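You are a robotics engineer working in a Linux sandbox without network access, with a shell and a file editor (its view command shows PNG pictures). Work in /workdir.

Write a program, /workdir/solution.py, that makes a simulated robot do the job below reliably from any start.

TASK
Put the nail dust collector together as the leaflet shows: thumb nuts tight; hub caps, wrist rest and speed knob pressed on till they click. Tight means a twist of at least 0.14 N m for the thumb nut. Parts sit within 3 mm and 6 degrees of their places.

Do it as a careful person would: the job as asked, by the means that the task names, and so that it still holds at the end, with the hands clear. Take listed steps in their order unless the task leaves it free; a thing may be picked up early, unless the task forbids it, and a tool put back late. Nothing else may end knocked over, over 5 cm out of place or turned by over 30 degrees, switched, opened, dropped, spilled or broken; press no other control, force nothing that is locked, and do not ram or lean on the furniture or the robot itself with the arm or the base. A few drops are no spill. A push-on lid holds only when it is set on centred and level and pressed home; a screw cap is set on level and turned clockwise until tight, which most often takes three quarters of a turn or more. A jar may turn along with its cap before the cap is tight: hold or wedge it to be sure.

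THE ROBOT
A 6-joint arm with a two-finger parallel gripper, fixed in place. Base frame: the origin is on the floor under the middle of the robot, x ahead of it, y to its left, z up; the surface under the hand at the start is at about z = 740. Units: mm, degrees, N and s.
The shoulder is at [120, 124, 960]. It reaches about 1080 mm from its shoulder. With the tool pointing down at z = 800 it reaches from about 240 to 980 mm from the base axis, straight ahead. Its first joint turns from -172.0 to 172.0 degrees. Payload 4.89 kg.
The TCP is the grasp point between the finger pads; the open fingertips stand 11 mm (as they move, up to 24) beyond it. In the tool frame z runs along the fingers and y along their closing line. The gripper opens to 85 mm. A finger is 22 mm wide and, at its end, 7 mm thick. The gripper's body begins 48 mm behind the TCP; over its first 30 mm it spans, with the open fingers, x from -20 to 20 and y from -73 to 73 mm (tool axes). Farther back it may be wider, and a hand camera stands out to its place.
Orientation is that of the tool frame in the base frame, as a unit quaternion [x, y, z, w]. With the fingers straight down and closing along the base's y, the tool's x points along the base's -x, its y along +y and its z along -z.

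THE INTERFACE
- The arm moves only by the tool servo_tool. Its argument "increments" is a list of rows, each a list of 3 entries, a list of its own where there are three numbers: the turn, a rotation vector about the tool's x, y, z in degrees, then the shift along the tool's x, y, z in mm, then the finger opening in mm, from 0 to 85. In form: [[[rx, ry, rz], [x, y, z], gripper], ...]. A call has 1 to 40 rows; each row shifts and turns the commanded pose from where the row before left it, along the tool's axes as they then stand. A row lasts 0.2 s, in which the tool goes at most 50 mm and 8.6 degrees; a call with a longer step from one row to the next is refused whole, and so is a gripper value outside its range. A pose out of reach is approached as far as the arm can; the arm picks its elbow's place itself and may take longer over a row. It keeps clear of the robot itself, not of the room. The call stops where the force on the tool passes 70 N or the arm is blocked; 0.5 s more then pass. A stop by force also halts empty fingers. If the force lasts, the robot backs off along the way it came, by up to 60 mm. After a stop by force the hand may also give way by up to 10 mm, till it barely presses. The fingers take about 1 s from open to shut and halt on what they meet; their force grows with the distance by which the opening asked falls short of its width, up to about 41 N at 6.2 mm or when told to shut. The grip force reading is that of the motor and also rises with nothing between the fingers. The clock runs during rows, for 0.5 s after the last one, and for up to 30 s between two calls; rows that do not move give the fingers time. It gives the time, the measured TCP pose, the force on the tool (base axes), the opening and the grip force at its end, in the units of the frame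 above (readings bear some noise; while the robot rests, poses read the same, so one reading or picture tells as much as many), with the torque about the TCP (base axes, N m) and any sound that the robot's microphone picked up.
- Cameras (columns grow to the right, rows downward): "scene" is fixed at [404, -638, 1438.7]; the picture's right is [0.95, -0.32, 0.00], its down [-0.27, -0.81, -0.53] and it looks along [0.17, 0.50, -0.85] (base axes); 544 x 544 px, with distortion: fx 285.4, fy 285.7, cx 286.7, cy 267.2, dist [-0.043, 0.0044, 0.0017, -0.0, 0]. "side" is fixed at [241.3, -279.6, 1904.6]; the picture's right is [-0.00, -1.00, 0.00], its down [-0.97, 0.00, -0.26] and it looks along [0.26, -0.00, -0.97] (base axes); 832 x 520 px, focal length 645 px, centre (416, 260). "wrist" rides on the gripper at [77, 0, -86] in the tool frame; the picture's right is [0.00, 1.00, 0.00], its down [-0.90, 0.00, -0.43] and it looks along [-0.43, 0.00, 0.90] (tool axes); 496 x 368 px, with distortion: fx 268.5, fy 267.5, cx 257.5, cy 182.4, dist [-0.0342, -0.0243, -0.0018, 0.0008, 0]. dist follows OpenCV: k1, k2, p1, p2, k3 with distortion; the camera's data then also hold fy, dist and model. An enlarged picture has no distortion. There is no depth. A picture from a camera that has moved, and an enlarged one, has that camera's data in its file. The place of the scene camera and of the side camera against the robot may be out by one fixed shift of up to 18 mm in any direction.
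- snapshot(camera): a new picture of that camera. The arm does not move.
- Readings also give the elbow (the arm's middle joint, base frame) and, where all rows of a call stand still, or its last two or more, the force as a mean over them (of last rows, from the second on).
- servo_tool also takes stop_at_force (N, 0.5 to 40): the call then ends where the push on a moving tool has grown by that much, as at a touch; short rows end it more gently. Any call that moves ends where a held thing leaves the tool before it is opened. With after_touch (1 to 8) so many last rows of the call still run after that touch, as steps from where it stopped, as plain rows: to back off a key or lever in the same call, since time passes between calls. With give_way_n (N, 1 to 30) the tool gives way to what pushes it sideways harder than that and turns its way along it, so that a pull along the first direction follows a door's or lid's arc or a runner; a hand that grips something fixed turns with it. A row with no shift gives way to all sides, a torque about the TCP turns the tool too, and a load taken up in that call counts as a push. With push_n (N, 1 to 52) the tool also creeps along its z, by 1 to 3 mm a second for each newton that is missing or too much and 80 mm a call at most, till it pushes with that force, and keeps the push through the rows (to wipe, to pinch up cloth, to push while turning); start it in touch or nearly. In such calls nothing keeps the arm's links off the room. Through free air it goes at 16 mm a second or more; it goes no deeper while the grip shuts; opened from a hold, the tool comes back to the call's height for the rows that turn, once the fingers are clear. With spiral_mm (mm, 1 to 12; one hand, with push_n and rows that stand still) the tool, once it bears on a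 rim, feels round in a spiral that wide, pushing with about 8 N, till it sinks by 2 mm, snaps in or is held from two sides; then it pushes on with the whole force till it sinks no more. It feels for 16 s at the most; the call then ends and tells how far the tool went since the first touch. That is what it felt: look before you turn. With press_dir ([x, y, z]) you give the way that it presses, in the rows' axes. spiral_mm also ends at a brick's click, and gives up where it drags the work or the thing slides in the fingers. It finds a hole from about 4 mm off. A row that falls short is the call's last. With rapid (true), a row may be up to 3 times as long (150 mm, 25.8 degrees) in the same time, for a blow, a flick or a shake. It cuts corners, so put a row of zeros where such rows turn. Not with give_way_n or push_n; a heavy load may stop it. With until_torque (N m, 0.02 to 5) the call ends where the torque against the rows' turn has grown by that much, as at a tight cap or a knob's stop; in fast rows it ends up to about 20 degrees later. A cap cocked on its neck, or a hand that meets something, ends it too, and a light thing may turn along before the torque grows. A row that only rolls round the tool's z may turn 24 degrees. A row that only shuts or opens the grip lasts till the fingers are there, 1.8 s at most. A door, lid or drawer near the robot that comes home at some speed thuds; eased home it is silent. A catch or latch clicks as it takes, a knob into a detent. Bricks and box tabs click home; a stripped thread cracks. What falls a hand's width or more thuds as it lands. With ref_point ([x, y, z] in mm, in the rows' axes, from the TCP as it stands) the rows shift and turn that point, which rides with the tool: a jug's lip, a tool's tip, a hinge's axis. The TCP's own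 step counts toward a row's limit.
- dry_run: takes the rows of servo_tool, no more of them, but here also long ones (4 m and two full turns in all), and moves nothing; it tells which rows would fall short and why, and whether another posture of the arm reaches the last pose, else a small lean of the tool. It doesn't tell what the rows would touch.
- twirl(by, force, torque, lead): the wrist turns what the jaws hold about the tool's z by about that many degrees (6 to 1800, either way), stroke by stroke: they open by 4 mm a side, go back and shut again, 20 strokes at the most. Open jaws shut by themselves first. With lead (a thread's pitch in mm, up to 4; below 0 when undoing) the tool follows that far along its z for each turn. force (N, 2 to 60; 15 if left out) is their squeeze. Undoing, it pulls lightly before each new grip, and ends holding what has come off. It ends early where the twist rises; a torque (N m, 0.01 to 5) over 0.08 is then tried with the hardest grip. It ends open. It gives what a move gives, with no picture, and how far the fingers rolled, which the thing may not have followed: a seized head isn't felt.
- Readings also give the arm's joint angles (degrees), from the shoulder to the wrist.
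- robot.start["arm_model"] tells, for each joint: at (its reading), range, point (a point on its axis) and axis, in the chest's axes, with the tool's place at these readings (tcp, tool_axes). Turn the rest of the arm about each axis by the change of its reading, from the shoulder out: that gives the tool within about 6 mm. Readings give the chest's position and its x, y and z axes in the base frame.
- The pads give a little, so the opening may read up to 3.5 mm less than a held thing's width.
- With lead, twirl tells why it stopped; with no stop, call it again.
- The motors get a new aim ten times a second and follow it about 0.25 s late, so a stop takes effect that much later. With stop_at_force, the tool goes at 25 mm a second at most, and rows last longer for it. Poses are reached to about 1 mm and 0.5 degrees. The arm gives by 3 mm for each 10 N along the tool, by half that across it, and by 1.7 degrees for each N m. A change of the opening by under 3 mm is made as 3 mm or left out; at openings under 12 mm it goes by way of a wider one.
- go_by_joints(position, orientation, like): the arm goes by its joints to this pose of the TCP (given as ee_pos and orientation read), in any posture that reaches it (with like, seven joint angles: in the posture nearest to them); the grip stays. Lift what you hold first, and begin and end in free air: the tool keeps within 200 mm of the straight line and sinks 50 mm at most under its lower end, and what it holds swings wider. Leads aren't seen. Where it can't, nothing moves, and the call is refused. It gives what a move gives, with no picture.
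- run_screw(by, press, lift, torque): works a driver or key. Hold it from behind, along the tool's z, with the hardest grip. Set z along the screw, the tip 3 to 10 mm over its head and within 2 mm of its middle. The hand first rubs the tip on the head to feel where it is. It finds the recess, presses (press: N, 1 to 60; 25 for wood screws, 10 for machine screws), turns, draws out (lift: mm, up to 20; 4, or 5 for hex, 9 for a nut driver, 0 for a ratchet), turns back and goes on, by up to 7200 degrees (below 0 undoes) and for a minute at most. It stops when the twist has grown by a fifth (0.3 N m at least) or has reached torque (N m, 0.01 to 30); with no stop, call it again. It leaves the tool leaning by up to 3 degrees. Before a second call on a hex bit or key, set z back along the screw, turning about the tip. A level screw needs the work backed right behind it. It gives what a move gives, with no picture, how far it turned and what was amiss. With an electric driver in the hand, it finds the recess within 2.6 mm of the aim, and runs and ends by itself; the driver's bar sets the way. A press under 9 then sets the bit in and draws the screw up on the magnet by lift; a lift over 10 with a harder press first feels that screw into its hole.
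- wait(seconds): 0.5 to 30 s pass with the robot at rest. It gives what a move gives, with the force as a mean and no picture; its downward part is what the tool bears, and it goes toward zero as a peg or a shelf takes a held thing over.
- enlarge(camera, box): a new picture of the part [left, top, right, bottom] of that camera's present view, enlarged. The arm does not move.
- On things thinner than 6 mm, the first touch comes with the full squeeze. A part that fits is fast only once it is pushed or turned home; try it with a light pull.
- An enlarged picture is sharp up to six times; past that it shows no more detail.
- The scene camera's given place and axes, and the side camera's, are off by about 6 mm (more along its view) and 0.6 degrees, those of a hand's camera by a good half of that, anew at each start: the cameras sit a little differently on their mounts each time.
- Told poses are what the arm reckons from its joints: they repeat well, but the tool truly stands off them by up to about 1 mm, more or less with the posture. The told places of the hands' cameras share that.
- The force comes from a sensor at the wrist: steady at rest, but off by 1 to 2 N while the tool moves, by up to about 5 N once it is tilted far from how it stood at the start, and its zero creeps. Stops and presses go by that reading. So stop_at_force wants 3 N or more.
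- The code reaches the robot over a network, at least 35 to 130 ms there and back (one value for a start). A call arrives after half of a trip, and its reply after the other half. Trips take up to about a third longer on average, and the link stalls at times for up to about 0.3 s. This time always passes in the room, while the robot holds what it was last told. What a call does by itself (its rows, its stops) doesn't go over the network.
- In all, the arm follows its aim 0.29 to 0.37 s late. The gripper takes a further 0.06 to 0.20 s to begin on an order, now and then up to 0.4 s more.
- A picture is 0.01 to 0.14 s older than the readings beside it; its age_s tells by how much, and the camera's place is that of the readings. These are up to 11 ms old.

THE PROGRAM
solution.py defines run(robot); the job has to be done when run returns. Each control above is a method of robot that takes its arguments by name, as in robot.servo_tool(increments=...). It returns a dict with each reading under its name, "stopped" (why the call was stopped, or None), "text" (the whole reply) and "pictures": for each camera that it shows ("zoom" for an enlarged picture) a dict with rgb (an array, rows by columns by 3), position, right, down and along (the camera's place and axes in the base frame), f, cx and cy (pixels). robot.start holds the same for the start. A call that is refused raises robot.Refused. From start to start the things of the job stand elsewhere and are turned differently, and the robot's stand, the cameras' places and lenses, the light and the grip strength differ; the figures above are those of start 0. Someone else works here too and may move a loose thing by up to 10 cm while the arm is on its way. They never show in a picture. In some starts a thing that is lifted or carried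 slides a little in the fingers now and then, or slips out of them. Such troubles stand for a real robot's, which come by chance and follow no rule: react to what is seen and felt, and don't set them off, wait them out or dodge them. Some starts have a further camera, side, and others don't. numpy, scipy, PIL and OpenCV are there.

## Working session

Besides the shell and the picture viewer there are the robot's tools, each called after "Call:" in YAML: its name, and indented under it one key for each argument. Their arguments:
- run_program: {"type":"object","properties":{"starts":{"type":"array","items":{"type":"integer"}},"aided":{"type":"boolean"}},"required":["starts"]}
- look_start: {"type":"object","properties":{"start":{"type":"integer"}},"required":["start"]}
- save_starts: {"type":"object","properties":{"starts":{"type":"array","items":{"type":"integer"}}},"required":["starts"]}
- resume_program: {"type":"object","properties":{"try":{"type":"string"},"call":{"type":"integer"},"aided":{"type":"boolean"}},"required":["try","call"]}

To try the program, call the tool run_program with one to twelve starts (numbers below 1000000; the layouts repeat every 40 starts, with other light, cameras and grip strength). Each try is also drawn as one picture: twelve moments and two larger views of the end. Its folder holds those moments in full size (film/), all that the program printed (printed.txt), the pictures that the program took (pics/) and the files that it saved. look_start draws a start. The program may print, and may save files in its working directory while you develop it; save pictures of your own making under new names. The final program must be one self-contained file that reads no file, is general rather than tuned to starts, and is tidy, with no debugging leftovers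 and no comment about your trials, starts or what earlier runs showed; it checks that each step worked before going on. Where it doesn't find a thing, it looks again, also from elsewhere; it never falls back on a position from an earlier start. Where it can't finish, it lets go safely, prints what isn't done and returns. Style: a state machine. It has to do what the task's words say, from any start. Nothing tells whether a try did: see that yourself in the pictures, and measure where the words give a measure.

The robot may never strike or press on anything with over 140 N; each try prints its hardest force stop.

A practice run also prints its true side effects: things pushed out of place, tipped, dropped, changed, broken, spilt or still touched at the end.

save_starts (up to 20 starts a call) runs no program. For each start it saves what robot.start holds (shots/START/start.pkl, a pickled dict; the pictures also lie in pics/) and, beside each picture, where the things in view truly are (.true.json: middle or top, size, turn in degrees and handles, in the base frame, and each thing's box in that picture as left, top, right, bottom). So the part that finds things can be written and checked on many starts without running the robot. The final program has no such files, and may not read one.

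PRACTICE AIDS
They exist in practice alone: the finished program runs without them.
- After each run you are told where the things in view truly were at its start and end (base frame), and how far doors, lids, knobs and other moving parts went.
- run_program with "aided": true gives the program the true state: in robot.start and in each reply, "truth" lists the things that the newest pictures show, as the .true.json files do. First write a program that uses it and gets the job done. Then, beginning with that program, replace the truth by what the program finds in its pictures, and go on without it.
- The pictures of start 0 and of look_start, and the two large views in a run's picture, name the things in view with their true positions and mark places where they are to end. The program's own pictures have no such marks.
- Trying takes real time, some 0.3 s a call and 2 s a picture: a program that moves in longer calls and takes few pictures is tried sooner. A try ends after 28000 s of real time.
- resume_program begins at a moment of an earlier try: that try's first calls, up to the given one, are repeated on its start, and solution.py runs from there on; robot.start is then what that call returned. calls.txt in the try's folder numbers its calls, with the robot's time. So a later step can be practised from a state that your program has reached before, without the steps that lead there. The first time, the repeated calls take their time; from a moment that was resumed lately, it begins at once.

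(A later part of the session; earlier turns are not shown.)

```bash
cd /workdir; cat src/e_arm.py src/f_pilot.py
```

```text
# ---------------------------------------------------------------- the arm

def tip_length(gap):
    """How far the fingertips stand beyond the TCP; they swing on links as they close."""
    return math.sqrt(57.5 ** 2 - (gap / 2 - 5.5) ** 2) - 33


_hands = {}


def hand_kind(gap):
    """The gripper at this opening, in the tool frame."""
    gap = round(gap)
    if gap not in _hands:
        tip, inner = tip_length(gap), gap / 2
        solids = [box((-20, 20), (-38, 38), (-90, -48), "hand")]
        for s in (1, -1):
            linkage = [(inner + 1, tip - 38), (inner + 14, tip - 35), (inner + 31, tip - 50),
                       (57 + gap / 5, -62), (57 + gap / 5, -80), (5, -80), (5, -65)]
            solids += [box((-11, 11), (s * inner, s * (inner + 7.5)), (tip - 38, tip), "hand"),
                       box((-7.5, 7.5), (s * (inner + 7), s * (inner + 14)), (tip - 38, tip - 8), "hand"),
                       Solid([(x, s * y, z) for x in (-19, 19) for y, z in linkage], "hand")]
        _hands[gap] = Kind("hand", solids, 360)
    return _hands[gap]


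HAND_BALLS = np.array([(0, 0, -90, 42), (0, 0, -125, 42), (0, 0, -160, 42), (0, 0, -200, 44),
                       (82, 0, -98, 27), (55, 0, -112, 16), (-42, 0, -108, 28)], float)


class Kinematics:
    """The arm's posture for a tool pose, with the elbow up."""

    def __init__(self, model, chest):
        points, axes = np.array(model["point"]), np.array(model["axis"])
        across = axes[1]
        self.root = points[0] + chest
        self.upper, self.fore = (norm(np.cross(points[i + 1] - points[i], across)) for i in (2, 3))
        self.side = (points[6] - points[0]) @ across
        self.link = abs((points[6] - points[5]) @ axes[5])
        self.hand = (model["tcp"] - points[5]) @ axes[6]
        self.limits = np.array(model["range"])[[0, 1, 3, 4, 5, 6]] + [(3, -3), (3, -3), (8, -8), (3, -3), (3, -3), (4, -4)]

    def polar(self, position):
        x, y = position[:2] - self.root[:2]
        return math.hypot(x, y), math.degrees(math.atan2(y, x))

    def solve(self, pose):
        """The joint angles, and balls (x, y, z, radius) that cover forearm and wrist; None if out of reach."""
        fingers = pose[:3, 2]
        wrist = pose[:3, 3] - self.hand * fingers
        radius, bearing = self.polar(wrist)
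        if radius < 1.6 * self.side:
            return None
        swing = bearing - math.degrees(math.asin(self.side / radius))
        ahead, across = heading(swing), heading(swing + 90)
        link = unit(np.cross(fingers, across))
        bend = wrist - self.link * link - self.side * across
        out, up = (bend - self.root) @ ahead, (bend - self.root)[2]
        cosine = (out * out + up * up - self.upper ** 2 - self.fore ** 2) / (2 * self.upper * self.fore)
        if abs(cosine) > 1:
            return None
        elbow = math.acos(cosine)
        lift = math.atan2(out, up) - math.atan2(self.fore * math.sin(elbow), self.upper + self.fore * cosine)
        roll = math.atan2(fingers @ np.cross(link, -pose[:3, 0]), link @ -pose[:3, 0])
        joints = np.r_[swing, np.degrees([lift, elbow, lift + elbow + math.atan2(link[2], link @ ahead),
                                          math.acos(fingers @ across), roll])]
        if (joints < self.limits[:, 0]).any() or (joints > self.limits[:, 1]).any():
            return None
        knee = self.root + self.upper * (math.sin(lift) * ahead + math.cos(lift) * UP)
        balls = [(*(bend + share * (knee - bend)), 46) for share in np.linspace(0, 0.8, 9)]
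        balls += [(*(bend + aside * across), 50) for aside in (-30, 45, 90, 134, 165)]
        balls += [(*(wrist - back * link), 50) for back in (0, 50)]
        return joints, np.array(balls)


def clearance(pose, gap, balls, things, load=None):
    """The least distance of hand, arm and load (a thing in the tool frame) from the things."""
    points = [apply(pose, hand_kind(gap).skin)]
    if load:
        points.append(apply(pose @ load.pose, load.kind.skin))
    points = np.vstack(points)
    centres = np.vstack([apply(pose, HAND_BALLS[:, :3]), balls[:, :3]])
    radii = np.r_[HAND_BALLS[:, 3], balls[:, 3]]
    least = min(30.0, (centres[:, 2] - radii).min() - TABLE_Z)
    lowest = points[:, 2].min()
    for thing in things:
        least = min(least, (thing.distance(centres) - radii).min())
        if lowest < thing.place[2] + thing.kind.height + 30 and norm(thing.place[:2] - pose[:2, 3]) < thing.kind.radius + 200:
            least = min(least, thing.distance(points).min())
    return least


class Trouble(Exception):
    """A step didn't work."""


class Slip(Trouble):
    """The fingers have lost their part."""


class Arm:
    """Moves the tool and keeps the newest readings.

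    aim is the commanded pose, from which the rows count; load is the part in the hand, in the tool frame.
    """

    def __init__(self, robot):
        self.robot = robot
        self.kinematics = Kinematics(robot.start["arm_model"], np.array(robot.start["chest position"]))
        self.opening, self.aim, self.load, self.heard = 85.0, np.eye(4), None, ""
        self.note(robot.start)

    @property
    def held(self):
        return Thing(self.load.kind, self.pose @ self.load.pose)

    @property
    def is_gripping(self):
        return self.gap > self.opening + (3.5 if self.opening else 2)

    def note(self, reply, trust=1.0):
        """Takes the readings; trust is how far the aim is moved to the pose that was reached."""
        self.reply = reply
        self.pose = shift(*reply["ee_pos"])
        self.pose[:3, :3] = Rotation.from_quat(reply["orientation"]).as_matrix()
        self.aim = self.aim @ nudge(trust * steps_of(inv(self.aim) @ self.pose))
        self.gap = reply["finger_gap"]
        self.heard += str(reply.get("heard", ""))
        return reply

    def still(self, count):
        return [[[0, 0, 0], [0, 0, 0], self.opening]] * count

    def send(self, rows, **options):
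        """Runs the rows; returns why they stopped, or None."""
        for first in range(0, len(rows), 40):
            some = rows[first:first + 40]
            reply = self.robot.servo_tool(increments=some, **options)
            for rotation, translation, _ in some:
                self.aim = self.aim @ nudge([*translation, *rotation])
            length = sum(norm(row[1]) for row in some)
            self.note(reply, 1.0 if reply["stopped"] or "push_n" in options else min(0.7, 0.25 + length / 800))
            if self.load and ("left the tool" in str(reply["stopped"]) or not self.is_gripping):
                raise Slip(f"the {self.load.kind.name} slipped out of the fingers")
            if reply["stopped"]:
                return reply["stopped"]
        return None

    def rows(self, poses):
        steps = [steps_of(inv(a) @ b) for a, b in zip([self.aim, *poses], poses)]
        return [[step[3:].tolist(), step[:3].tolist(), self.opening] for step in steps]

    def between(self, start, goal, stride):
        """Poses from start to goal. The tool turns the way round that the last joint allows."""
        ends = []
        for pose in (start, goal):
            axis = np.cross(-UP, pose[:3, 2])
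            lean = unit(axis) * math.degrees(math.atan2(norm(axis), -pose[2, 2]))
            yaw = yaw_of(turn(*-lean) @ pose @ turn(y=180))
            radius, bearing = self.kinematics.polar(pose[:3, 3] - self.kinematics.hand * pose[:3, 2])
            swing = bearing - math.degrees(math.asin(min(1, self.kinematics.side / radius)))
            ends.append(np.r_[pose[:3, 3], lean[:2], swing + wrap(yaw - swing)])
        change = ends[1] - ends[0]
        count = max(1, math.ceil(norm(change[:3]) / stride), math.ceil(norm(change[3:]) / 8))
        return [shift(*v[:3]) @ turn(v[3], v[4]) @ turn(z=v[5]) @ turn(y=180)
                for v in np.linspace(*ends, count + 1)[1:]]

    def slide(self, goal, stride=10.0, rest=1, **options):
        """Goes straight to the goal; returns why it stopped short, or None."""
        return self.send(self.rows(self.between(self.aim, goal, stride)) + self.still(rest), **options)

    def set_fingers(self, opening):
        self.opening = float(opening)
        self.send(self.still(1))

    def push(self, force, **options):
        self.send(self.still(10), push_n=force, **options)

    def twirl(self, angle):
        """Screws a nut down by this angle at most; returns how far it went and whether it is tight."""
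        reply = self.note(self.robot.twirl(by=angle, force=20, torque=NUT_TORQUE, lead=NUT_PITCH))
        self.opening = self.gap
        return abs(reply["fingers rolled"]), "torque asked" in str(reply["stopped"])


class Eye:
    """Takes pictures with the hand camera."""

    def __init__(self, robot, arm):
        self.robot, self.arm, self.mount = robot, arm, np.eye(4)
        picture = robot.start["pictures"]["wrist"]
        self.lens = View(picture, self.mount, table_colour(hues_of(picture["rgb"])))

    def look(self, things=(), margin=0.0):
        """The whole picture, or the part of it that shows the things with a margin (mm) all round."""
        if things:
            lens = self.lens
            lens.told, lens.mount = self.arm.pose @ CAMERA, self.mount
            points = np.vstack([thing.skin + margin * heading(a) for thing in things for a in (0, 90, 180, 270)])
            pixels = np.clip(lens.project(points), 0, lens.size)
            low, high = pixels.min(0), pixels.max(0)
            size = lens.size * np.clip(((high - low + 8) / lens.size).max(), 1 / 6, 1)
            corner = np.clip((low + high - size) / 2, 0, lens.size - size)
            reply = self.robot.enlarge(camera="wrist", box=[int(v) for v in (*corner, *(corner + size))])
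        else:
            reply = self.robot.snapshot(camera="wrist")
        hand = Thing(hand_kind(self.arm.gap), self.arm.pose)
        return View(reply["pictures"]["zoom" if things else "wrist"], self.mount, self.lens.table, [hand])


@dataclass(eq=False)
class Grasp:
    """A pose of the hand at a part; a mere touch has no width."""
    pose: np.ndarray
    width: float
    opening: float
    lean: float
    approach: float

    @property
    def above(self):
        return self.pose @ shift(z=-self.approach)


def ranked(options, rate):
    """The options that have a rating, best first."""
    rated = [(rate(option), option) for option in options]
    return [option for _, option in sorted((pair for pair in rated if pair[0] is not None), key=lambda pair: -pair[0])]


class Pilot:
    """Finds clear ways for the arm, and poses for the hand."""

    def __init__(self, arm, scene):
        self.arm, self.scene = arm, scene

    def room(self, pose, things, gap=None, load=None):
        solution = self.arm.kinematics.solve(pose)
        if solution is None:
            return -math.inf
        return clearance(pose, self.arm.gap if gap is None else gap, solution[1], things, load)

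    def roll(self, pose):
        """How far the wrist has to roll to get to this pose."""
        solution = self.arm.kinematics.solve(pose)
        return abs(solution[0][5] - self.arm.reply["joint angles"][6]) if solution else 360

    def corners(self, goal):
        """Ways to the goal as lists of corners: straight, else over the top, else drawn in toward the robot too."""
        yield [goal]
        ends = (self.arm.aim, goal)
        top = max(pose[2, 3] for pose in ends)
        for inward in (0, 40, 120, 250):
            for height in np.arange(top, max(top + 1, TABLE_Z + 440), 35):
                way = []
                for pose in ends:
                    radius, bearing = self.arm.kinematics.polar(pose[:3, 3])
                    back = min(inward, max(0, radius - 450)) * heading(bearing)
                    way.append(shift(*(UP * (height - pose[2, 3]) - back)) @ pose)
                yield way + [goal]

    def travel(self, goal):
        arm, things = self.arm, self.scene.things()
        ends = (arm.aim, goal)
        least = [self.room(pose, things, load=arm.load) for pose in ends]

        def is_clear(pose):
            needed = min(15, *(room - 1 + 0.2 * norm(pose[:2, 3] - end[:2, 3]) for room, end in zip(least, ends)))
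            room = self.room(pose, things, load=arm.load)
            return room > -math.inf and room >= needed

        for way in self.corners(goal) if least[1] > -math.inf else ():
            legs = [arm.between(a, b, 22 if arm.load else 32) for a, b in zip([ends[0], *way], way)]
            if all(is_clear(pose) for leg in legs for pose in leg[::-1]):
                poses = [pose for leg in legs for pose in (*leg, leg[-1])]
                stopped = arm.send(arm.rows(poses) + arm.still(1))
                if stopped:
                    raise Trouble(f"the arm was stopped on its way ({stopped})")
                return
        raise Trouble("there is no clear way for the arm")

    def rise(self, height):
        """Goes up by this much; where the arm is at full stretch, toward the robot too."""
        pose, kinematics = self.arm.pose, self.arm.kinematics
        inward = -heading(kinematics.polar(pose[:3, 3])[1])
        goals = [shift(*(height * UP + back * inward)) @ pose for back in (0, 3, 6, 12, 25, 50, 100)]
        self.arm.slide(next((goal for goal in goals if kinematics.solve(goal)), goals[0]), stride=max(5, height / 6))

    def grasps(self, part, lean, spare):
        """All grasps of the part with the fingers leaning this much from its axis, either way."""
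        for width, closing, height in part.kind.grips:
            yaws = np.arange(0, 360, 15 if lean < 30 else 5) if closing is None else (closing + 90, closing + 270)
            for yaw, sign in itertools.product(yaws, (1, -1) if lean else (1,)):
                toward_corner = min(6, 0.4 * lean)
                touch = UP * (height + (11 - toward_corner) * math.sin(math.radians(lean)))
                pose = hand_down(touch, yaw, sign * lean) @ shift(x=-sign * toward_corner, z=-tip_length(width))
                yield Grasp(part.pose @ pose, width, max(14, width + spare), lean, part.kind.height + 12)

    def rate(self, grasp, things):
        """Higher for more room and less rolling of the wrist; None if the hand can't get there."""
        kinematics = self.arm.kinematics
        if kinematics.solve(shift(*3 * heading(kinematics.polar(grasp.pose[:3, 3])[1])) @ grasp.pose):
            poses = (grasp.pose, grasp.above, shift(z=20) @ grasp.pose)
            room = min(self.room(pose, things, grasp.opening) for pose in poses)
            if room > 2.5:
                return min(room, 12) - self.roll(grasp.pose) / 60
        return None

    def is_handy(self, part):
        """Whether upright fingers will get at the part however far the collector has grown."""
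        things = self.scene.finished()
        return any(self.rate(grasp, things) is not None for grasp in self.grasps(part, 0, 10))

    def best_grasp(self, part, suits=lambda load, width: True):
        """The most upright clear grasp, or None; suits(load, width) tells whether the part can be fitted that way."""
        things = self.scene.things(but=part)
        for lean, spare in itertools.product((0, 8, 15, 22, 30, 35, 38, 41, 45), (18, 10)):
            for grasp in ranked(self.grasps(part, lean, spare), lambda grasp: self.rate(grasp, things)):
                if (self.room(grasp.pose, [part], grasp.opening) > 0.5 if lean
                        else suits(Thing(part.kind, inv(grasp.pose) @ part.pose), grasp.width)):
                    return grasp
        return None

    def best_touch(self, part):
        """Where the shut fingers can press on the near slats of the grille, to draw it nearer; or None."""
        things, polar = self.scene.things(but=part), self.arm.kinematics.polar
        spot = min(apply(part.pose, GRILLE_SLATS), key=lambda spot: polar(spot)[0])
        for lean in (15, 25, 35, 45):
            touches = [Grasp(hand_down(spot, polar(spot)[1] + yaw + 90 - 90 * sign, sign * lean)
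                             @ shift(x=-11 * sign, z=-tip_length(0)), 0, 0, lean, 30)
                       for yaw in range(-30, 31, 15) for sign in (1, -1)]
            for touch in ranked(touches, lambda touch: self.rate(touch, things)):
                if self.best_pull(part, touch.pose) is not None:
                    return touch
        return None

    def best_pull(self, part, tool):
        """The shift by which the hand draws the part nearer and keeps it clear of other things; or None."""
        things, bearing = self.scene.things(but=part), self.arm.kinematics.polar(part.place)[1]

        def rate(pull):
            room = min(min(self.room(pose @ tool, things, 0),
                           *(thing.distance(apply(pose, part.skin)).min() for thing in things))
                       for pose in (shift(*pull / 2), shift(*pull)))
            return min(room, 12) - pull @ heading(bearing) / 5 if room > 2.5 else None

        pulls = [-length * heading(bearing + angle) for length in (70, 45, 25) for angle in range(-45, 46, 15)]
        return next(iter(ranked(pulls, rate)), None)

    def best_setting(self, target, load, width, hover):
        """The load's pose at the target, turned so that the hand has most room; None if it has none."""
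        things = self.scene.things()

        def rate(pose):
            tool = pose @ inv(load.pose)
            room = min(self.room(shift(z=z) @ tool, things, width + 6) for z in (0, hover))
            return min(room, 12) - self.roll(tool) / 60 if room > -5 else None

        poses = [target @ turn(z=yaw) for yaw in np.arange(0, 359, load.kind.period if load.kind.period >= 90 else 15)]
        return next(iter(ranked(poses, rate)), None)

    def free_spot(self, part, tool, width):
        """Where on the table the hand, holding the part so, can set it down well within reach; or None."""
        things = self.scene.finished() + [other for other in self.scene.loose if other is not part]
        table = ConvexHull(np.vstack(self.scene.surface)[:, :2]).equations
        spots = np.array([(x, y, TABLE_Z) for x in range(300, 900, 20) for y in range(-800, 400, 20)])
        spots = spots[[480 < self.arm.kinematics.polar(spot)[0] < 860 for spot in spots]]
        spots = spots[np.argsort(norm(spots - part.place, axis=1))]
        space = np.min([thing.distance(spots + 2 * UP) for thing in things], axis=0) - part.kind.high[:2].min()
        space[(spots[:, :2] @ table[:, :2].T + table[:, 2]).max(1) > -part.kind.high[:2].min()] = 0
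        for margin in (30, 12):
            for spot, yaw in itertools.product(spots[space > margin][:150], (0, 30, -30, 60, -60, 90, -90)):
                placed = Thing(part.kind, flat(*spot, yaw_of(part.pose) + yaw))
                outline, hand = placed.skin, placed.pose @ inv(part.pose) @ tool
                if ((outline[:, :2] @ table[:, :2].T + table[:, 2]).max() < 0
                        and all(thing.distance(outline).min() > margin for thing in things)
                        and all(self.room(shift(z=z) @ hand, things, width + 12) > 8 for z in (0, 40))
                        and self.is_handy(placed)):
                    return hand
        return None


class Scout:
    """Looks round, and finds things in what it saw."""

    ROUNDS = (((430, 0, 0), (770, 0, 0), (770, -23, 0), (770, -46, 0), (560, -55, 0), (430, -28, 0)),
              ((600, -70, 60), (800, -50, 100), (800, -20, 165), (800, 10, -110), (600, 20, -60), (560, -20, -165)))
    HEIGHT = TABLE_Z + 370
    TABLE = ((720, -230), (520, 720))

    def __init__(self, eye, pilot):
        self.eye, self.pilot, self.arm, self.scene = eye, pilot, pilot.arm, pilot.scene

    def scan(self, poses, things=()):
        views = []
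        for pose in poses:
            if self.pilot.room(pose, self.scene.things(), load=self.arm.load) > 15:
                self.pilot.travel(pose)
                views.append(self.eye.look(things, 15))
                views[-1].hiding += [self.arm.held] if self.arm.load else []
        return views

    def overview(self, number):
        """Views of the whole table; the second round is from other sides."""
        root = self.arm.kinematics.root * (1, 1, 0)
        return self.scan(hand_down(root + radius * heading(bearing) + self.HEIGHT * UP, bearing + yaw)
                         for radius, bearing, yaw in self.ROUNDS[number])

    def circle(self, place, things=()):
        """Views of one place from all the sides that the arm can get to."""
        radius, bearing = self.arm.kinematics.polar(place)
        sides = ((0, 15), (75, 0), (150, -10), (0, -25), (-85, 0), (-170, -10))
        poses = []
        for yaw, lean in sides if radius < 800 else ((0, 15), (45, 15), (90, 0), (0, -10), (-45, 15), (-90, 0)):
            pose = hand_down((0, 0, 0), bearing + yaw, lean)
            camera = pose @ CAMERA
            pose[:3, 3] = place - max(0, radius - 850) * heading(bearing) - 290 * camera[:3, 2] - camera[:3, 3]
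            poses.append(pose)
        return self.scan(poses, things)

    def spot(self, kind, views, patch, least=0.15):
        """The likeliest unknown thing of this kind that stands on this patch (middle, half size) of the table."""
        known, cell = self.scene.things(), np.clip(kind.radius / 35 + 2.7, 3, 8)
        chart = Chart(views, known, *patch, cell)
        spread = (2 * cell + 3, 2 * cell + 3, 0, 0, 0, min(kind.period / 2, np.clip(600 / kind.radius, 4, 30)))
        best = None
        for score, pose in chart.guesses(Thing(kind, shift(z=TABLE_Z)), 5):
            for yaw in (0, 180) if kind.name == BASE.name else (0,):
                thing, quality = fit(views, Thing(kind, pose @ turn(z=yaw)), known, spread)
                merit = score * quality * likeness(views, thing, known)[0]
                if merit > least:
                    least, best = merit, thing
        return best

    def take_stock(self, views, patch):
        """Adds the loose parts that the empty seats still lack; tells whether all are known now."""
        complete, seats = True, self.scene.empty
        for kind in PARTS:
            for _ in range(sum(seat.kind is kind for seat in seats) - sum(p.kind is kind for p in self.scene.loose)):
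                part = self.spot(kind, views, patch)
                if not part:
                    complete = False
                    break
                self.scene.loose.append(part)
                self.scene.surface.append(part.skin)
        return complete
```

```bash
cd /workdir; cat src/g_job.py src/h_run.py; cat build.py dev/devrun.py dev/lib.py dev/short.py
```

```text
# ---------------------------------------------------------------- the job

class Job:
    """The state machine. Each state does one step, checks it and returns the next state."""

    PATIENCE = 500
    RUN_DOWN = 1500

    def __init__(self, robot):
        self.robot, self.arm, self.scene = robot, Arm(robot), Scene()
        self.eye, self.pilot = Eye(robot, self.arm), Pilot(self.arm, self.scene)
        self.scout = Scout(self.eye, self.pilot)
        self.slack, self.views = [], []
        self.part = self.grasp = self.setting = self.whereabouts = None
        self.patience, self.tries, self.regrasps = self.PATIENCE, 0, 0

    @property
    def seat(self):
        return self.scene.empty[0]

    def step(self, state):
        """Runs one state. Every step uses up some patience, and a setback more, so that the job always ends."""
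        ending = state in (self.give_up, self.finish, self.report)
        if self.patience <= 0 and not ending:
            return self.give_up
        self.patience -= 1
        try:
            return state()
        except (Trouble, self.robot.Refused) as trouble:
            print(f"{state.__name__}: {trouble}")
            if self.arm.load:
                self.whereabouts = self.arm.held.place
            if isinstance(trouble, Slip):
                self.arm.load = None
            self.patience -= 12
            return self.report if ending else self.recover

    # ---- finding things

    def survey(self):
        """Finds the leaflet's stand and the base."""
        scene, scout = self.scene, self.scout
        self.arm.set_fingers(85)
        self.pilot.rise(scout.HEIGHT - self.arm.pose[2, 3])
        scene.base, self.views = None, []
        for number in (0, 1):
            self.views += scout.overview(number)
            known, scene.leaflet = scene.leaflet, None
            scene.leaflet = scout.spot(LEAFLET, self.views, scout.TABLE, 0.07) or known
            scene.base = scout.spot(BASE, self.views, scout.TABLE) if scene.leaflet else None
            if scene.base:
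                return self.calibrate
        raise Trouble("the base isn't to be seen")

    def calibrate(self):
        """Views the base from several sides, which tells both its place and how the camera sits."""
        scene = self.scene
        views = self.scout.circle(scene.base.place + 20 * UP, [scene.base])
        others = scene.things(but=scene.base)
        base, scene.base = fit(views, scene.base, others, (12, 12, 0, 0, 0, 5))[0], None
        mount, base, quality = calibrate(views, base, others)
        if quality < 0.6:
            raise Trouble("the base isn't where it was seen")
        self.eye.mount, scene.base = mount, base
        for view in self.views:
            view.mount = mount
        scene.leaflet = fit(self.views, scene.leaflet, [base], (10, 10, 0, 0, 0, 2))[0]
        scene.surface.append(base.skin)
        return self.inventory

    def inventory(self):
        """Finds the loose parts."""
        scout = self.scout
        if not scout.take_stock(self.views, scout.TABLE):
            scout.take_stock(self.views + scout.overview(1), scout.TABLE)
        return self.choose

    def search(self):
        """Looks afresh round the place where the part was last known to be, then over the whole table."""
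        scene, scout, views = self.scene, self.scout, []
        self.arm.set_fingers(85)
        if self.whereabouts is not None:
            place = np.r_[self.whereabouts[:2], TABLE_Z + 20]
            views = scout.circle(place)
            scene.loose = [part for part in scene.loose if norm(part.place - place) > 130]
            if scout.take_stock(views, (place, 260)):
                return self.choose
        for number in (0, 1):
            views += scout.overview(number)
            scene.loose = []
            if scout.take_stock(views, scout.TABLE):
                break
        if not any(part.kind is self.seat.kind for part in scene.loose):
            raise Trouble(f"the {self.seat.kind.name} isn't to be seen")
        return self.choose

    def find_base(self):
        """Finds the base anew, after it has been moved."""
        scene, scout, old = self.scene, self.scout, self.scene.base
        assembly = scene.assembly()
        self.pilot.rise(max(0, TABLE_Z + 250 - self.arm.pose[2, 3]))
        views = scout.circle(old.place + 100 * UP)
        scene.base = None
        found = scout.spot(assembly, views, (old.place, 280))
        scene.base = Thing(BASE, found.pose) if found else old
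        if not found:
            raise Trouble("the base isn't to be seen")
        return self.carry if self.arm.load else self.choose

    def refit_base(self, views, others=()):
        """Corrects the pose of the base; tells whether it still is about where it was."""
        scene = self.scene
        for spread in ((3, 3, 0, 0, 0, 1.5), (12, 12, 0, 0, 0, 6)):
            base, quality = fit(views, scene.base, [*scene.things(but=scene.base), *others], spread)
            if quality > 0.5:
                scene.base = base
                return True
        return False

    # ---- taking a part

    def choose(self):
        """Takes the leaflet's next step; but first clears up parts that would be hard to get at later."""
        if self.slack and self.seat.kind is not NUT:
            return self.tighten
        if not self.scene.empty:
            return self.finish
        parts = sorted(self.scene.loose, key=lambda part: self.arm.kinematics.polar(part.place)[0])
        due = (part for part in parts if part.kind is self.seat.kind)
        self.part = next(itertools.chain(filter(self.is_better_moved, parts), due), None)
        return self.locate if self.part else self.search

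    def is_better_moved(self, part):
        if part.kind.radius > 45 or self.pilot.is_handy(part):
            return False
        grasp = self.way_to_take(part)
        return bool(grasp) and self.pilot.free_spot(part, grasp.pose, grasp.width) is not None

    def suits(self, load, width):
        seat = self.seat
        return (load.kind is not seat.kind
                or self.pilot.best_setting(self.scene.on_base(seat).pose, load, width, seat.hover) is not None)

    def way_to_take(self, part):
        return self.pilot.best_grasp(part, self.suits) or (part.kind is GRILLE and self.pilot.best_touch(part))

    def plan_grasp(self):
        self.grasp = self.way_to_take(self.part)
        if not self.grasp:
            raise Trouble(f"the {self.part.kind.name} can't be reached")
        return self.grasp

    def stand_over(self, grasp):
        things = self.scene.things()
        inward = -heading(self.arm.kinematics.polar(grasp.pose[:3, 3])[1])
        stands = [shift(*(up * UP + nearer * inward)) @ grasp.pose @ shift(z=-back)
                  for nearer in (0, 15, 30) for back, up in ((100, 0), (70, 40), (40, 70), (70, 0))]
        self.pilot.travel(max(stands, key=lambda pose: min(15, self.pilot.room(pose, things))))

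    def locate(self):
        """Looks at the part from close by."""
        part, kind = self.part, self.part.kind
        self.whereabouts = part.place
        grasp = self.plan_grasp()
        self.stand_over(grasp)
        self.arm.set_fingers(grasp.opening)
        views, others = [self.eye.look([part], 14)], self.scene.things(but=part)
        spread = (12, 12, 0, 0, 0, min(kind.period / 2, 12 if kind.radius > 45 else 45))
        found, quality = fit(views, part, others, spread, shift(*part.place))
        if quality < 0.5 or likeness(views, found, others)[0] < 0.35:
            raise Trouble(f"the {kind.name} isn't where it was seen")
        part.pose = found.pose
        grasp = self.plan_grasp()
        if grasp.opening != self.arm.opening:
            self.arm.set_fingers(grasp.opening)
        self.pilot.travel(grasp.above)
        return self.pick if grasp.width else self.draw_near

    def draw_near(self):
        """Presses on the slats of a grille that is too far off to be grasped, and draws it nearer."""
        arm, pull = self.arm, self.pilot.best_pull(self.part, self.grasp.pose)
        arm.slide(shift(z=-3) @ self.grasp.pose, stride=3, stop_at_force=5)
        arm.slide(shift(*pull) @ arm.aim, stride=4, push_n=15, press_dir=(-arm.aim[2, :3]).tolist())
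        self.pilot.rise(120)
        self.whereabouts = self.part.place + pull
        self.patience -= 12
        return self.search

    def pick(self):
        arm, part, grasp = self.arm, self.part, self.grasp
        if arm.slide(grasp.pose, stride=3, stop_at_force=6):
            raise Trouble(f"the fingers met something on their way to the {part.kind.name}")
        arm.set_fingers(max(0, grasp.width - 10))
        if not arm.is_gripping or arm.gap > grasp.width + 4:
            raise Trouble(f"the fingers didn't close on the {part.kind.name}")
        between = arm.pose @ shift(y=-apply(inv(arm.pose), part.place)[1]) @ inv(arm.pose) @ part.pose
        frame = flat(*between[:3, 3], yaw_of(arm.pose))
        spread = (3, 1, 0, 0, 0, 6 if part.kind.period else 0)
        found, quality = fit([self.eye.look([part], 6)], Thing(part.kind, between), self.scene.things(but=part),
                             spread, frame)
        if quality < 0.4:
            raise Trouble(f"the {part.kind.name} doesn't sit well in the fingers")
        self.scene.loose.remove(part)
        arm.load, self.tries = Thing(part.kind, inv(arm.pose) @ found.pose), 0
        self.pilot.rise(20)
        return self.set_down if grasp.lean or part.kind is not self.seat.kind else self.carry

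    def set_down(self):
        """Sets the part down where it can be taken afresh with upright fingers."""
        arm = self.arm
        tool = self.pilot.free_spot(arm.held, arm.pose, self.grasp.width)
        if tool is None:
            raise Trouble(f"there is no room to set the {arm.load.kind.name} down")
        self.pilot.travel(shift(z=20) @ tool)
        arm.slide(shift(z=-2) @ tool, stride=2, stop_at_force=4)
        self.part = Thing(arm.load.kind, flat(*arm.held.place[:2], TABLE_Z, yaw_of(arm.held.pose)))
        self.let_go(12)
        self.scene.loose.append(self.part)
        self.regrasps += 1
        if self.regrasps % 8 == 0:
            raise Trouble(f"the {self.part.kind.name} can't be held as it has to be")
        return self.choose

    def let_go(self, spare):
        arm = self.arm
        arm.load = None
        if arm.opening < self.grasp.width + spare:
            arm.set_fingers(max(14, self.grasp.width + spare))
        arm.slide(arm.pose @ shift(z=-self.grasp.approach), stride=8)

    # ---- fitting a part

    def tool_at(self, height):
        return self.scene.base.pose @ shift(z=height) @ self.setting @ inv(self.arm.load.pose)

    def height(self):
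        """How far the held part is over its seat."""
        return self.arm.held.place[2] - TABLE_Z - self.seat.pose[2, 3]

    def carry(self):
        seat = self.seat
        target = self.pilot.best_setting(self.scene.on_base(seat).pose, self.arm.load, self.grasp.width, seat.hover)
        if target is None:
            raise Trouble(f"the hand has no room at the place of the {self.seat.kind.name}")
        self.setting = inv(self.scene.base.pose) @ target
        self.pilot.travel(self.tool_at(self.seat.hover))
        return self.align

    def refit_load(self, view):
        """Corrects the pose of the part in the hand, in which it may have slid or swung."""
        arm, held, things = self.arm, self.arm.held, self.scene.things()
        frame = arm.pose @ shift(z=tip_length(arm.gap) - 5)
        best, quality = fit([view], held, things, (0.4, 0.4, 1, 0.2, 0.3, 0.6 if held.kind.period else 0), frame)
        for spread in ((0.7, 0.7, 7, 0.3, 0.5, 1), (4, 1, 7, 1, 12, 2)):
            if quality < 0.85:
                other, better = fit([view], held, things, spread, frame)
                if better > quality + 0.1:
                    best, quality = other, better
        if quality < 0.4:
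            raise Trouble(f"the {held.kind.name} has moved in the fingers")
        arm.load = Thing(held.kind, inv(arm.pose) @ best.pose)

    def align(self):
        """Finds how the part sits in the hand, and where the base is now."""
        near = self.eye.look([self.arm.held, self.scene.on_base(self.seat)], 8)
        self.refit_load(near)
        if not self.refit_base([self.eye.look(), near], [self.arm.held]):
            self.tries += 1
            return self.find_base if self.tries < 3 else self.recover
        return self.insert

    def insert(self):
        """Lowers the part till it bears, and feels for the hole if it has come down on a rim."""
        arm, seat = self.arm, self.seat
        arm.heard = ""
        arm.slide(self.tool_at(seat.hover))
        if not arm.slide(self.tool_at(seat.guide + 5), stride=5, stop_at_force=5):
            arm.slide(self.tool_at(-3), stride=1.5, stop_at_force=5)
        if self.height() > seat.entered and seat.joint == "click":
            arm.push(10)
        if self.height() > seat.entered:
            arm.push(10, spiral_mm=4)
        if self.height() > seat.entered:
            self.refit_load(self.eye.look([arm.held], 8))
        if self.height() > seat.entered:
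            self.pilot.rise(seat.hover - self.height())
            self.tries += 1
            if self.tries > 1:
                raise Trouble(f"the {seat.kind.name} doesn't go in")
            return self.align
        return {"loose": self.release, "click": self.press, "thread": self.screw}[seat.joint]

    def press(self):
        if "snap" not in self.arm.heard:
            self.arm.push(30)
        return self.release

    def screw(self):
        """Runs the nut most of the way down; a single tight nut would lever the grille up."""
        self.arm.load, left, tight = None, self.RUN_DOWN, False
        while left > 30 and not tight:
            angle, tight = self.arm.twirl(min(left, 750))
            left -= max(angle, 100)
        return self.release

    def release(self):
        self.part = Thing(self.seat.kind, self.scene.base.pose @ self.setting)
        self.whereabouts = self.part.place
        self.let_go(8)
        return self.press_home if self.seat.joint == "click" and "snap" not in self.arm.heard else self.check

    def press_home(self):
        """Presses on top of a part that hasn't clicked yet, with shut fingers."""
        arm, part = self.arm, self.part
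        arm.set_fingers(0)
        tool = shift(*(part.place + UP * (part.kind.height + tip_length(0)) - arm.pose[:3, 3])) @ arm.pose
        arm.slide(shift(z=-1) @ tool, stride=2, stop_at_force=5)
        for force in (30, 45):
            if "snap" not in arm.heard:
                arm.push(force)
        arm.slide(shift(z=25) @ tool, stride=8)
        return self.check

    def check(self):
        """Looks whether the part sits in its place."""
        seat, part = self.seat, self.part
        views = [self.eye.look([part], 12)]
        rise = 1.5 if seat.joint == "thread" else 0
        spread = (1, 1, 1 + rise, 0.5, 0.5, 26 if part.kind is ROTOR else min(2, part.kind.period))
        found, quality = fit(views, Thing(part.kind, shift(z=rise) @ part.pose), self.scene.things(), spread)
        if quality < 0.4:
            raise Trouble(f"the {part.kind.name} doesn't sit in its place")
        seat.pose = seat.pose @ turn(z=yaw_of(inv(self.scene.base.pose) @ found.pose))
        self.scene.filled.append(self.scene.empty.pop(0))
        self.slack += [seat] if seat.joint == "thread" else []
        self.whereabouts, self.regrasps = None, 0
        return self.choose

    def tighten(self):
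        """Tightens the nuts crosswise, again and again till none of them gives any more."""
        arm, seat = self.arm, self.slack[0]
        self.part = self.scene.on_base(seat)
        self.stand_over(self.plan_grasp())
        if not self.refit_base([self.eye.look()]):
            return self.find_base
        self.part = self.scene.on_base(seat)
        grasp = self.plan_grasp()
        arm.set_fingers(grasp.opening)
        self.pilot.travel(grasp.above)
        if arm.slide(shift(z=1) @ grasp.pose, stride=3, stop_at_force=6):
            raise Trouble("the fingers met something on their way to a thumb nut")
        turned, tight = 0, False
        while not tight and turned < 3000:
            angle, tight = arm.twirl(750)
            turned += max(angle, 0 if tight else 100)
        self.let_go(8)
        if not tight:
            raise Trouble("a thumb nut doesn't get tight")
        self.slack = self.slack[1:] + ([seat] if turned > 90 else [])
        return self.choose

    # ---- setbacks, and the end

    def recover(self):
        """Gets the hand clear after a step has failed."""
        arm = self.arm
        if arm.load:
            self.pilot.rise(40)
            return self.set_down
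        arm.set_fingers(min(85, arm.gap + 8))
        self.pilot.rise(max(10, TABLE_Z + 200 - arm.pose[2, 3]))
        return self.search if self.scene.base else self.survey

    def give_up(self):
        if self.arm.load:
            self.pilot.rise(40)
            self.set_down()
        return self.finish

    def finish(self):
        self.pilot.rise(max(10, TABLE_Z + 300 - self.arm.pose[2, 3]))
        return self.report

    def report(self):
        left = ["tighten a thumb nut"] * len(self.slack) + [f"fit the {seat.kind.name}" for seat in self.scene.empty]
        print("Not done: " + ", ".join(left) if left else "The dust collector is put together.")


def run(robot):
    job = Job(robot)
    state = job.survey
    while state:
        state = job.step(state)
"""build.py final | dev [--truth] [--resume RUN CALL [STATE]] [--stop EXPR]"""
import sys,glob,pickle,zlib,base64
a=sys.argv[1:]; src=''.join(open(f).read() for f in sorted(glob.glob('/workdir/src/[a-g]_*.py')))
if a[0]=='final': out=src+open('/workdir/src/h_run.py').read()
else:
    res=''
    if '--resume' in a:
        i=a.index('--resume'); P=pickle.load(open(glob.glob('/workdir/runs/%s_*/points.pkl'%a[i+1])[0],'rb'))
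        k=[k for k in P if k[0]==int(a[i+2]) and (len(a)<i+4 or a[i+3].startswith('--') or k[1]==a[i+3])][0]; print('resume',k)
        res=base64.b64encode(zlib.compress(pickle.dumps(P[k]))).decode()
    stop='lambda job,state: '+a[a.index('--stop')+1] if '--stop' in a else 'None'
    out=src+open('/workdir/dev/harness.py').read()+'RESUME=%r\nSETBACKS=%s\nSTOP=%s\n'%(res,a[a.index('--setbacks')+1] if '--setbacks' in a else 24,stop)+open('/workdir/dev/devrun.py').read()
    if '--extra' in a: out+=open(a[a.index('--extra')+1]).read()
open('/workdir/solution.py','w').write(out); compile(out,'solution.py','exec'); print('built',len(out.split('\n')),'lines')

def truth_line(spy,kind):
    return ['%s c=%s yaw=%s tilt=%s'%(x['name'],x['centre'],x['yaw'],x['tilt']) for x in spy.truth if NAMES.get(x['name']) and globals()[NAMES[x['name']]].name==kind.name]
def run(robot):
    global fit,print
    import builtins; log=open('log.txt','w',buffering=1); print=lambda *a: builtins.print(*a,file=log)
    fit=logged_fit
    blob=pickle.loads(zlib.decompress(base64.b64decode(RESUME))) if RESUME else None
    spy=Spy(robot,blob['call'] if blob else 0); SPY[:]=[spy,'']
    if blob: spy.start=dict(blob['start'],**{k:v for k,v in robot.start.items() if k!='pictures'}); spy.start.update(blob['readings'])
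    job=Job(spy); state=job.survey
    if blob: load_state(job,blob['state']); state=getattr(job,blob['next'])
    p=robot.start if not blob else blob['start']
    small=dict(p,pictures={'wrist':dict(p['pictures']['wrist'],rgb=np.zeros_like(p['pictures']['wrist']['rgb'])+(np.exp(inv(HUES)@job.eye.lens.table)-12).round().astype(np.uint8))}); small.pop('truth',None); small.pop('text',None)
    points={}; t0=time.time(); setbacks=0; searches=[]
    take=job.scout.take_stock
    def take_stock(views,patch):
        seats=job.scene.empty
        before=pack(dict(views=list(views),patch=patch,scene=dict(vars(job.scene)),todo=list(seats),call=spy.n,truth=spy.seen[-150:],whereabouts=job.whereabouts))
        r=take(views,patch); searches.append(before)
        print('   stock',r,len(job.scene.loose),'of',len(seats)); return r
    job.scout.take_stock=take_stock
    try:
        while state:
            SPY[1]=state.__name__
            points[spy.n,state.__name__]=dict(call=spy.n,next=state.__name__,state=save_state(job),start=small,readings={k:v for k,v in job.arm.reply.items() if k not in('truth','text','pictures')})
            print('#%d %s %s t=%.0f real=%.0f'%(spy.n,state.__name__,job.scene.empty[0].kind.name if job.scene.empty else '',job.arm.reply['time'],time.time()-t0), 'height %.1f'%job.height() if job.arm.load and state.__name__ in('press','screw','release') else '', 'lean %d'%job.grasp.lean if state.__name__=='set_down' else '')
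            setbacks+=state.__name__=='recover'
            if STOP and STOP(job,state): break
            if setbacks>SETBACKS or time.time()-t0>2700: print('DEV ABORT'); break
            spy.job=job
            state=job.step(state)
    except Exception: print(traceback.format_exc()); builtins.print(traceback.format_exc()[-300:])
    builtins.print('END #%d'%spy.n,SPY[1],'left',len(job.scene.empty),'setbacks',setbacks)
    pickle.dump(points,open('points.pkl','wb')); pickle.dump(FITS,open('fits.pkl','wb')); pickle.dump(searches,open('searches.pkl','wb')); pickle.dump(spy.history,open('history.pkl','wb'))
import sys,glob; sys.path.insert(0,'/workdir/dev')
for f in sorted(glob.glob('/workdir/src/[a-g]_*.py'))+['/workdir/dev/harness.py']: exec(compile(open(f).read(),f,'exec'))
from mont import mont
def rundir(r): r=str(r).split(":"); return glob.glob("/workdir/runs/%03d_start%s"%(int(r[0]),r[1] if len(r)>1 else "*"))[0]
def loadfits(r): return [unpack(f,{}) for f in pickle.load(open(rundir(r)+'/fits.pkl','rb'))]
import json
def loadview(p,mount=None,gap=85):
    d=json.load(open(p.replace('.png','.json'))); d['rgb']=cv2.imread(p)[:,:,::-1].copy(); v=View(d,np.eye(4) if mount is None else mount,table_colour(hues_of(cv2.imread(p.rsplit('/',1)[0]+'/000_wrist.png')[:,:,::-1].copy()))); v.hiding=[Thing(hand_kind(gap),v.told@inv(CAMERA))]; return v
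def surveyviews(d): return [loadview(p) for p in sorted(glob.glob(d+'/pics/*_wrist.png'))[1:7]]
"""short.py RUN [from_call [to_call]]: compact log"""
import sys,glob,re
r=sys.argv[1].split(':'); d=glob.glob("/workdir/runs/%03d_start%s"%(int(r[0]),r[1] if len(r)>1 else "*"))[0]
a=int(sys.argv[2]) if len(sys.argv)>2 else 0; b=int(sys.argv[3]) if len(sys.argv)>3 else 1e9; n=0; out=''
for l in open(d+'/log.txt'):
    l=l.rstrip(); m=re.match(r' *#(\d+)',l)
    if m: n=int(m.group(1))
    if not a<=n<=b: continue
    if l.startswith('#'):
        w=l.split(); 
        if w[1] in('choose','tighten'): out+='\n'+' '.join(w[:-1]).replace('choose ','')
        else: out+=' |'+w[1]+(' '+' '.join(w[-2:]) if w[-2] in('height','lean') else '')
    elif l.startswith('   fit'):
        m=re.match(r' *fit(\d+) (.*?) \(.*q=(\S+) moved \[(.*?)\] (err \[(.*?)\] yaw (\S+) truetilt (\S+))?',l); mv=[float(x) for x in m.group(4).split()]
        out+=' f%s%s q%s'%(m.group(1),'B' if m.group(2)=='base' else '',m.group(3)[1:] if m.group(3)[0]=='0' else '1')+(' mv[%s]'%' '.join('%g'%x for x in mv) if max(map(abs,mv[:5]))>1.9 else '')
        if m.group(5):
            e=[float(x) for x in m.group(6).split()]
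            if max(map(abs,e))>2 or abs(float(m.group(7)))>2 or m.group(8)!='0': out+=' ERR[%s y%s t%s]'%(' '.join('%g'%x for x in e),m.group(7),m.group(8))
    elif l.startswith('   #'):
        m=re.match(r" *#(\d+) (\w+) (\{.*?\}) z=(\S+) F=(\[.*?\]) T=(\[.*?\]) gap=(\S+) stop=(.*?) ?(\{.*\})$",l); o=eval(m.group(3)); x=eval(m.group(9))
        if m.group(2)=='twirl': out+=' tw%.0f%s'%(x['fingers rolled'],'T' if 'torque asked' in m.group(8) else '('+m.group(8)+')' if m.group(8) and 'about' not in m.group(8) else '')+(' HEARD '+str(x['heard']) if x.get('heard') else '')
        elif m.group(8) or x.get('heard') or 'push_n' in o:
            out+=' <%s%s h%s%s>'%('push%s '%o['push_n']+('spiral ' if 'spiral_mm' in o else '') if 'push_n' in o else '',re.sub(r'row \d+: ','',m.group(8))[:60],x.get('h',''),' '+str(x['heard']) if x.get('heard') else '')
    else: out+='\n  !! '+l.strip()[:150]
print(out)
```

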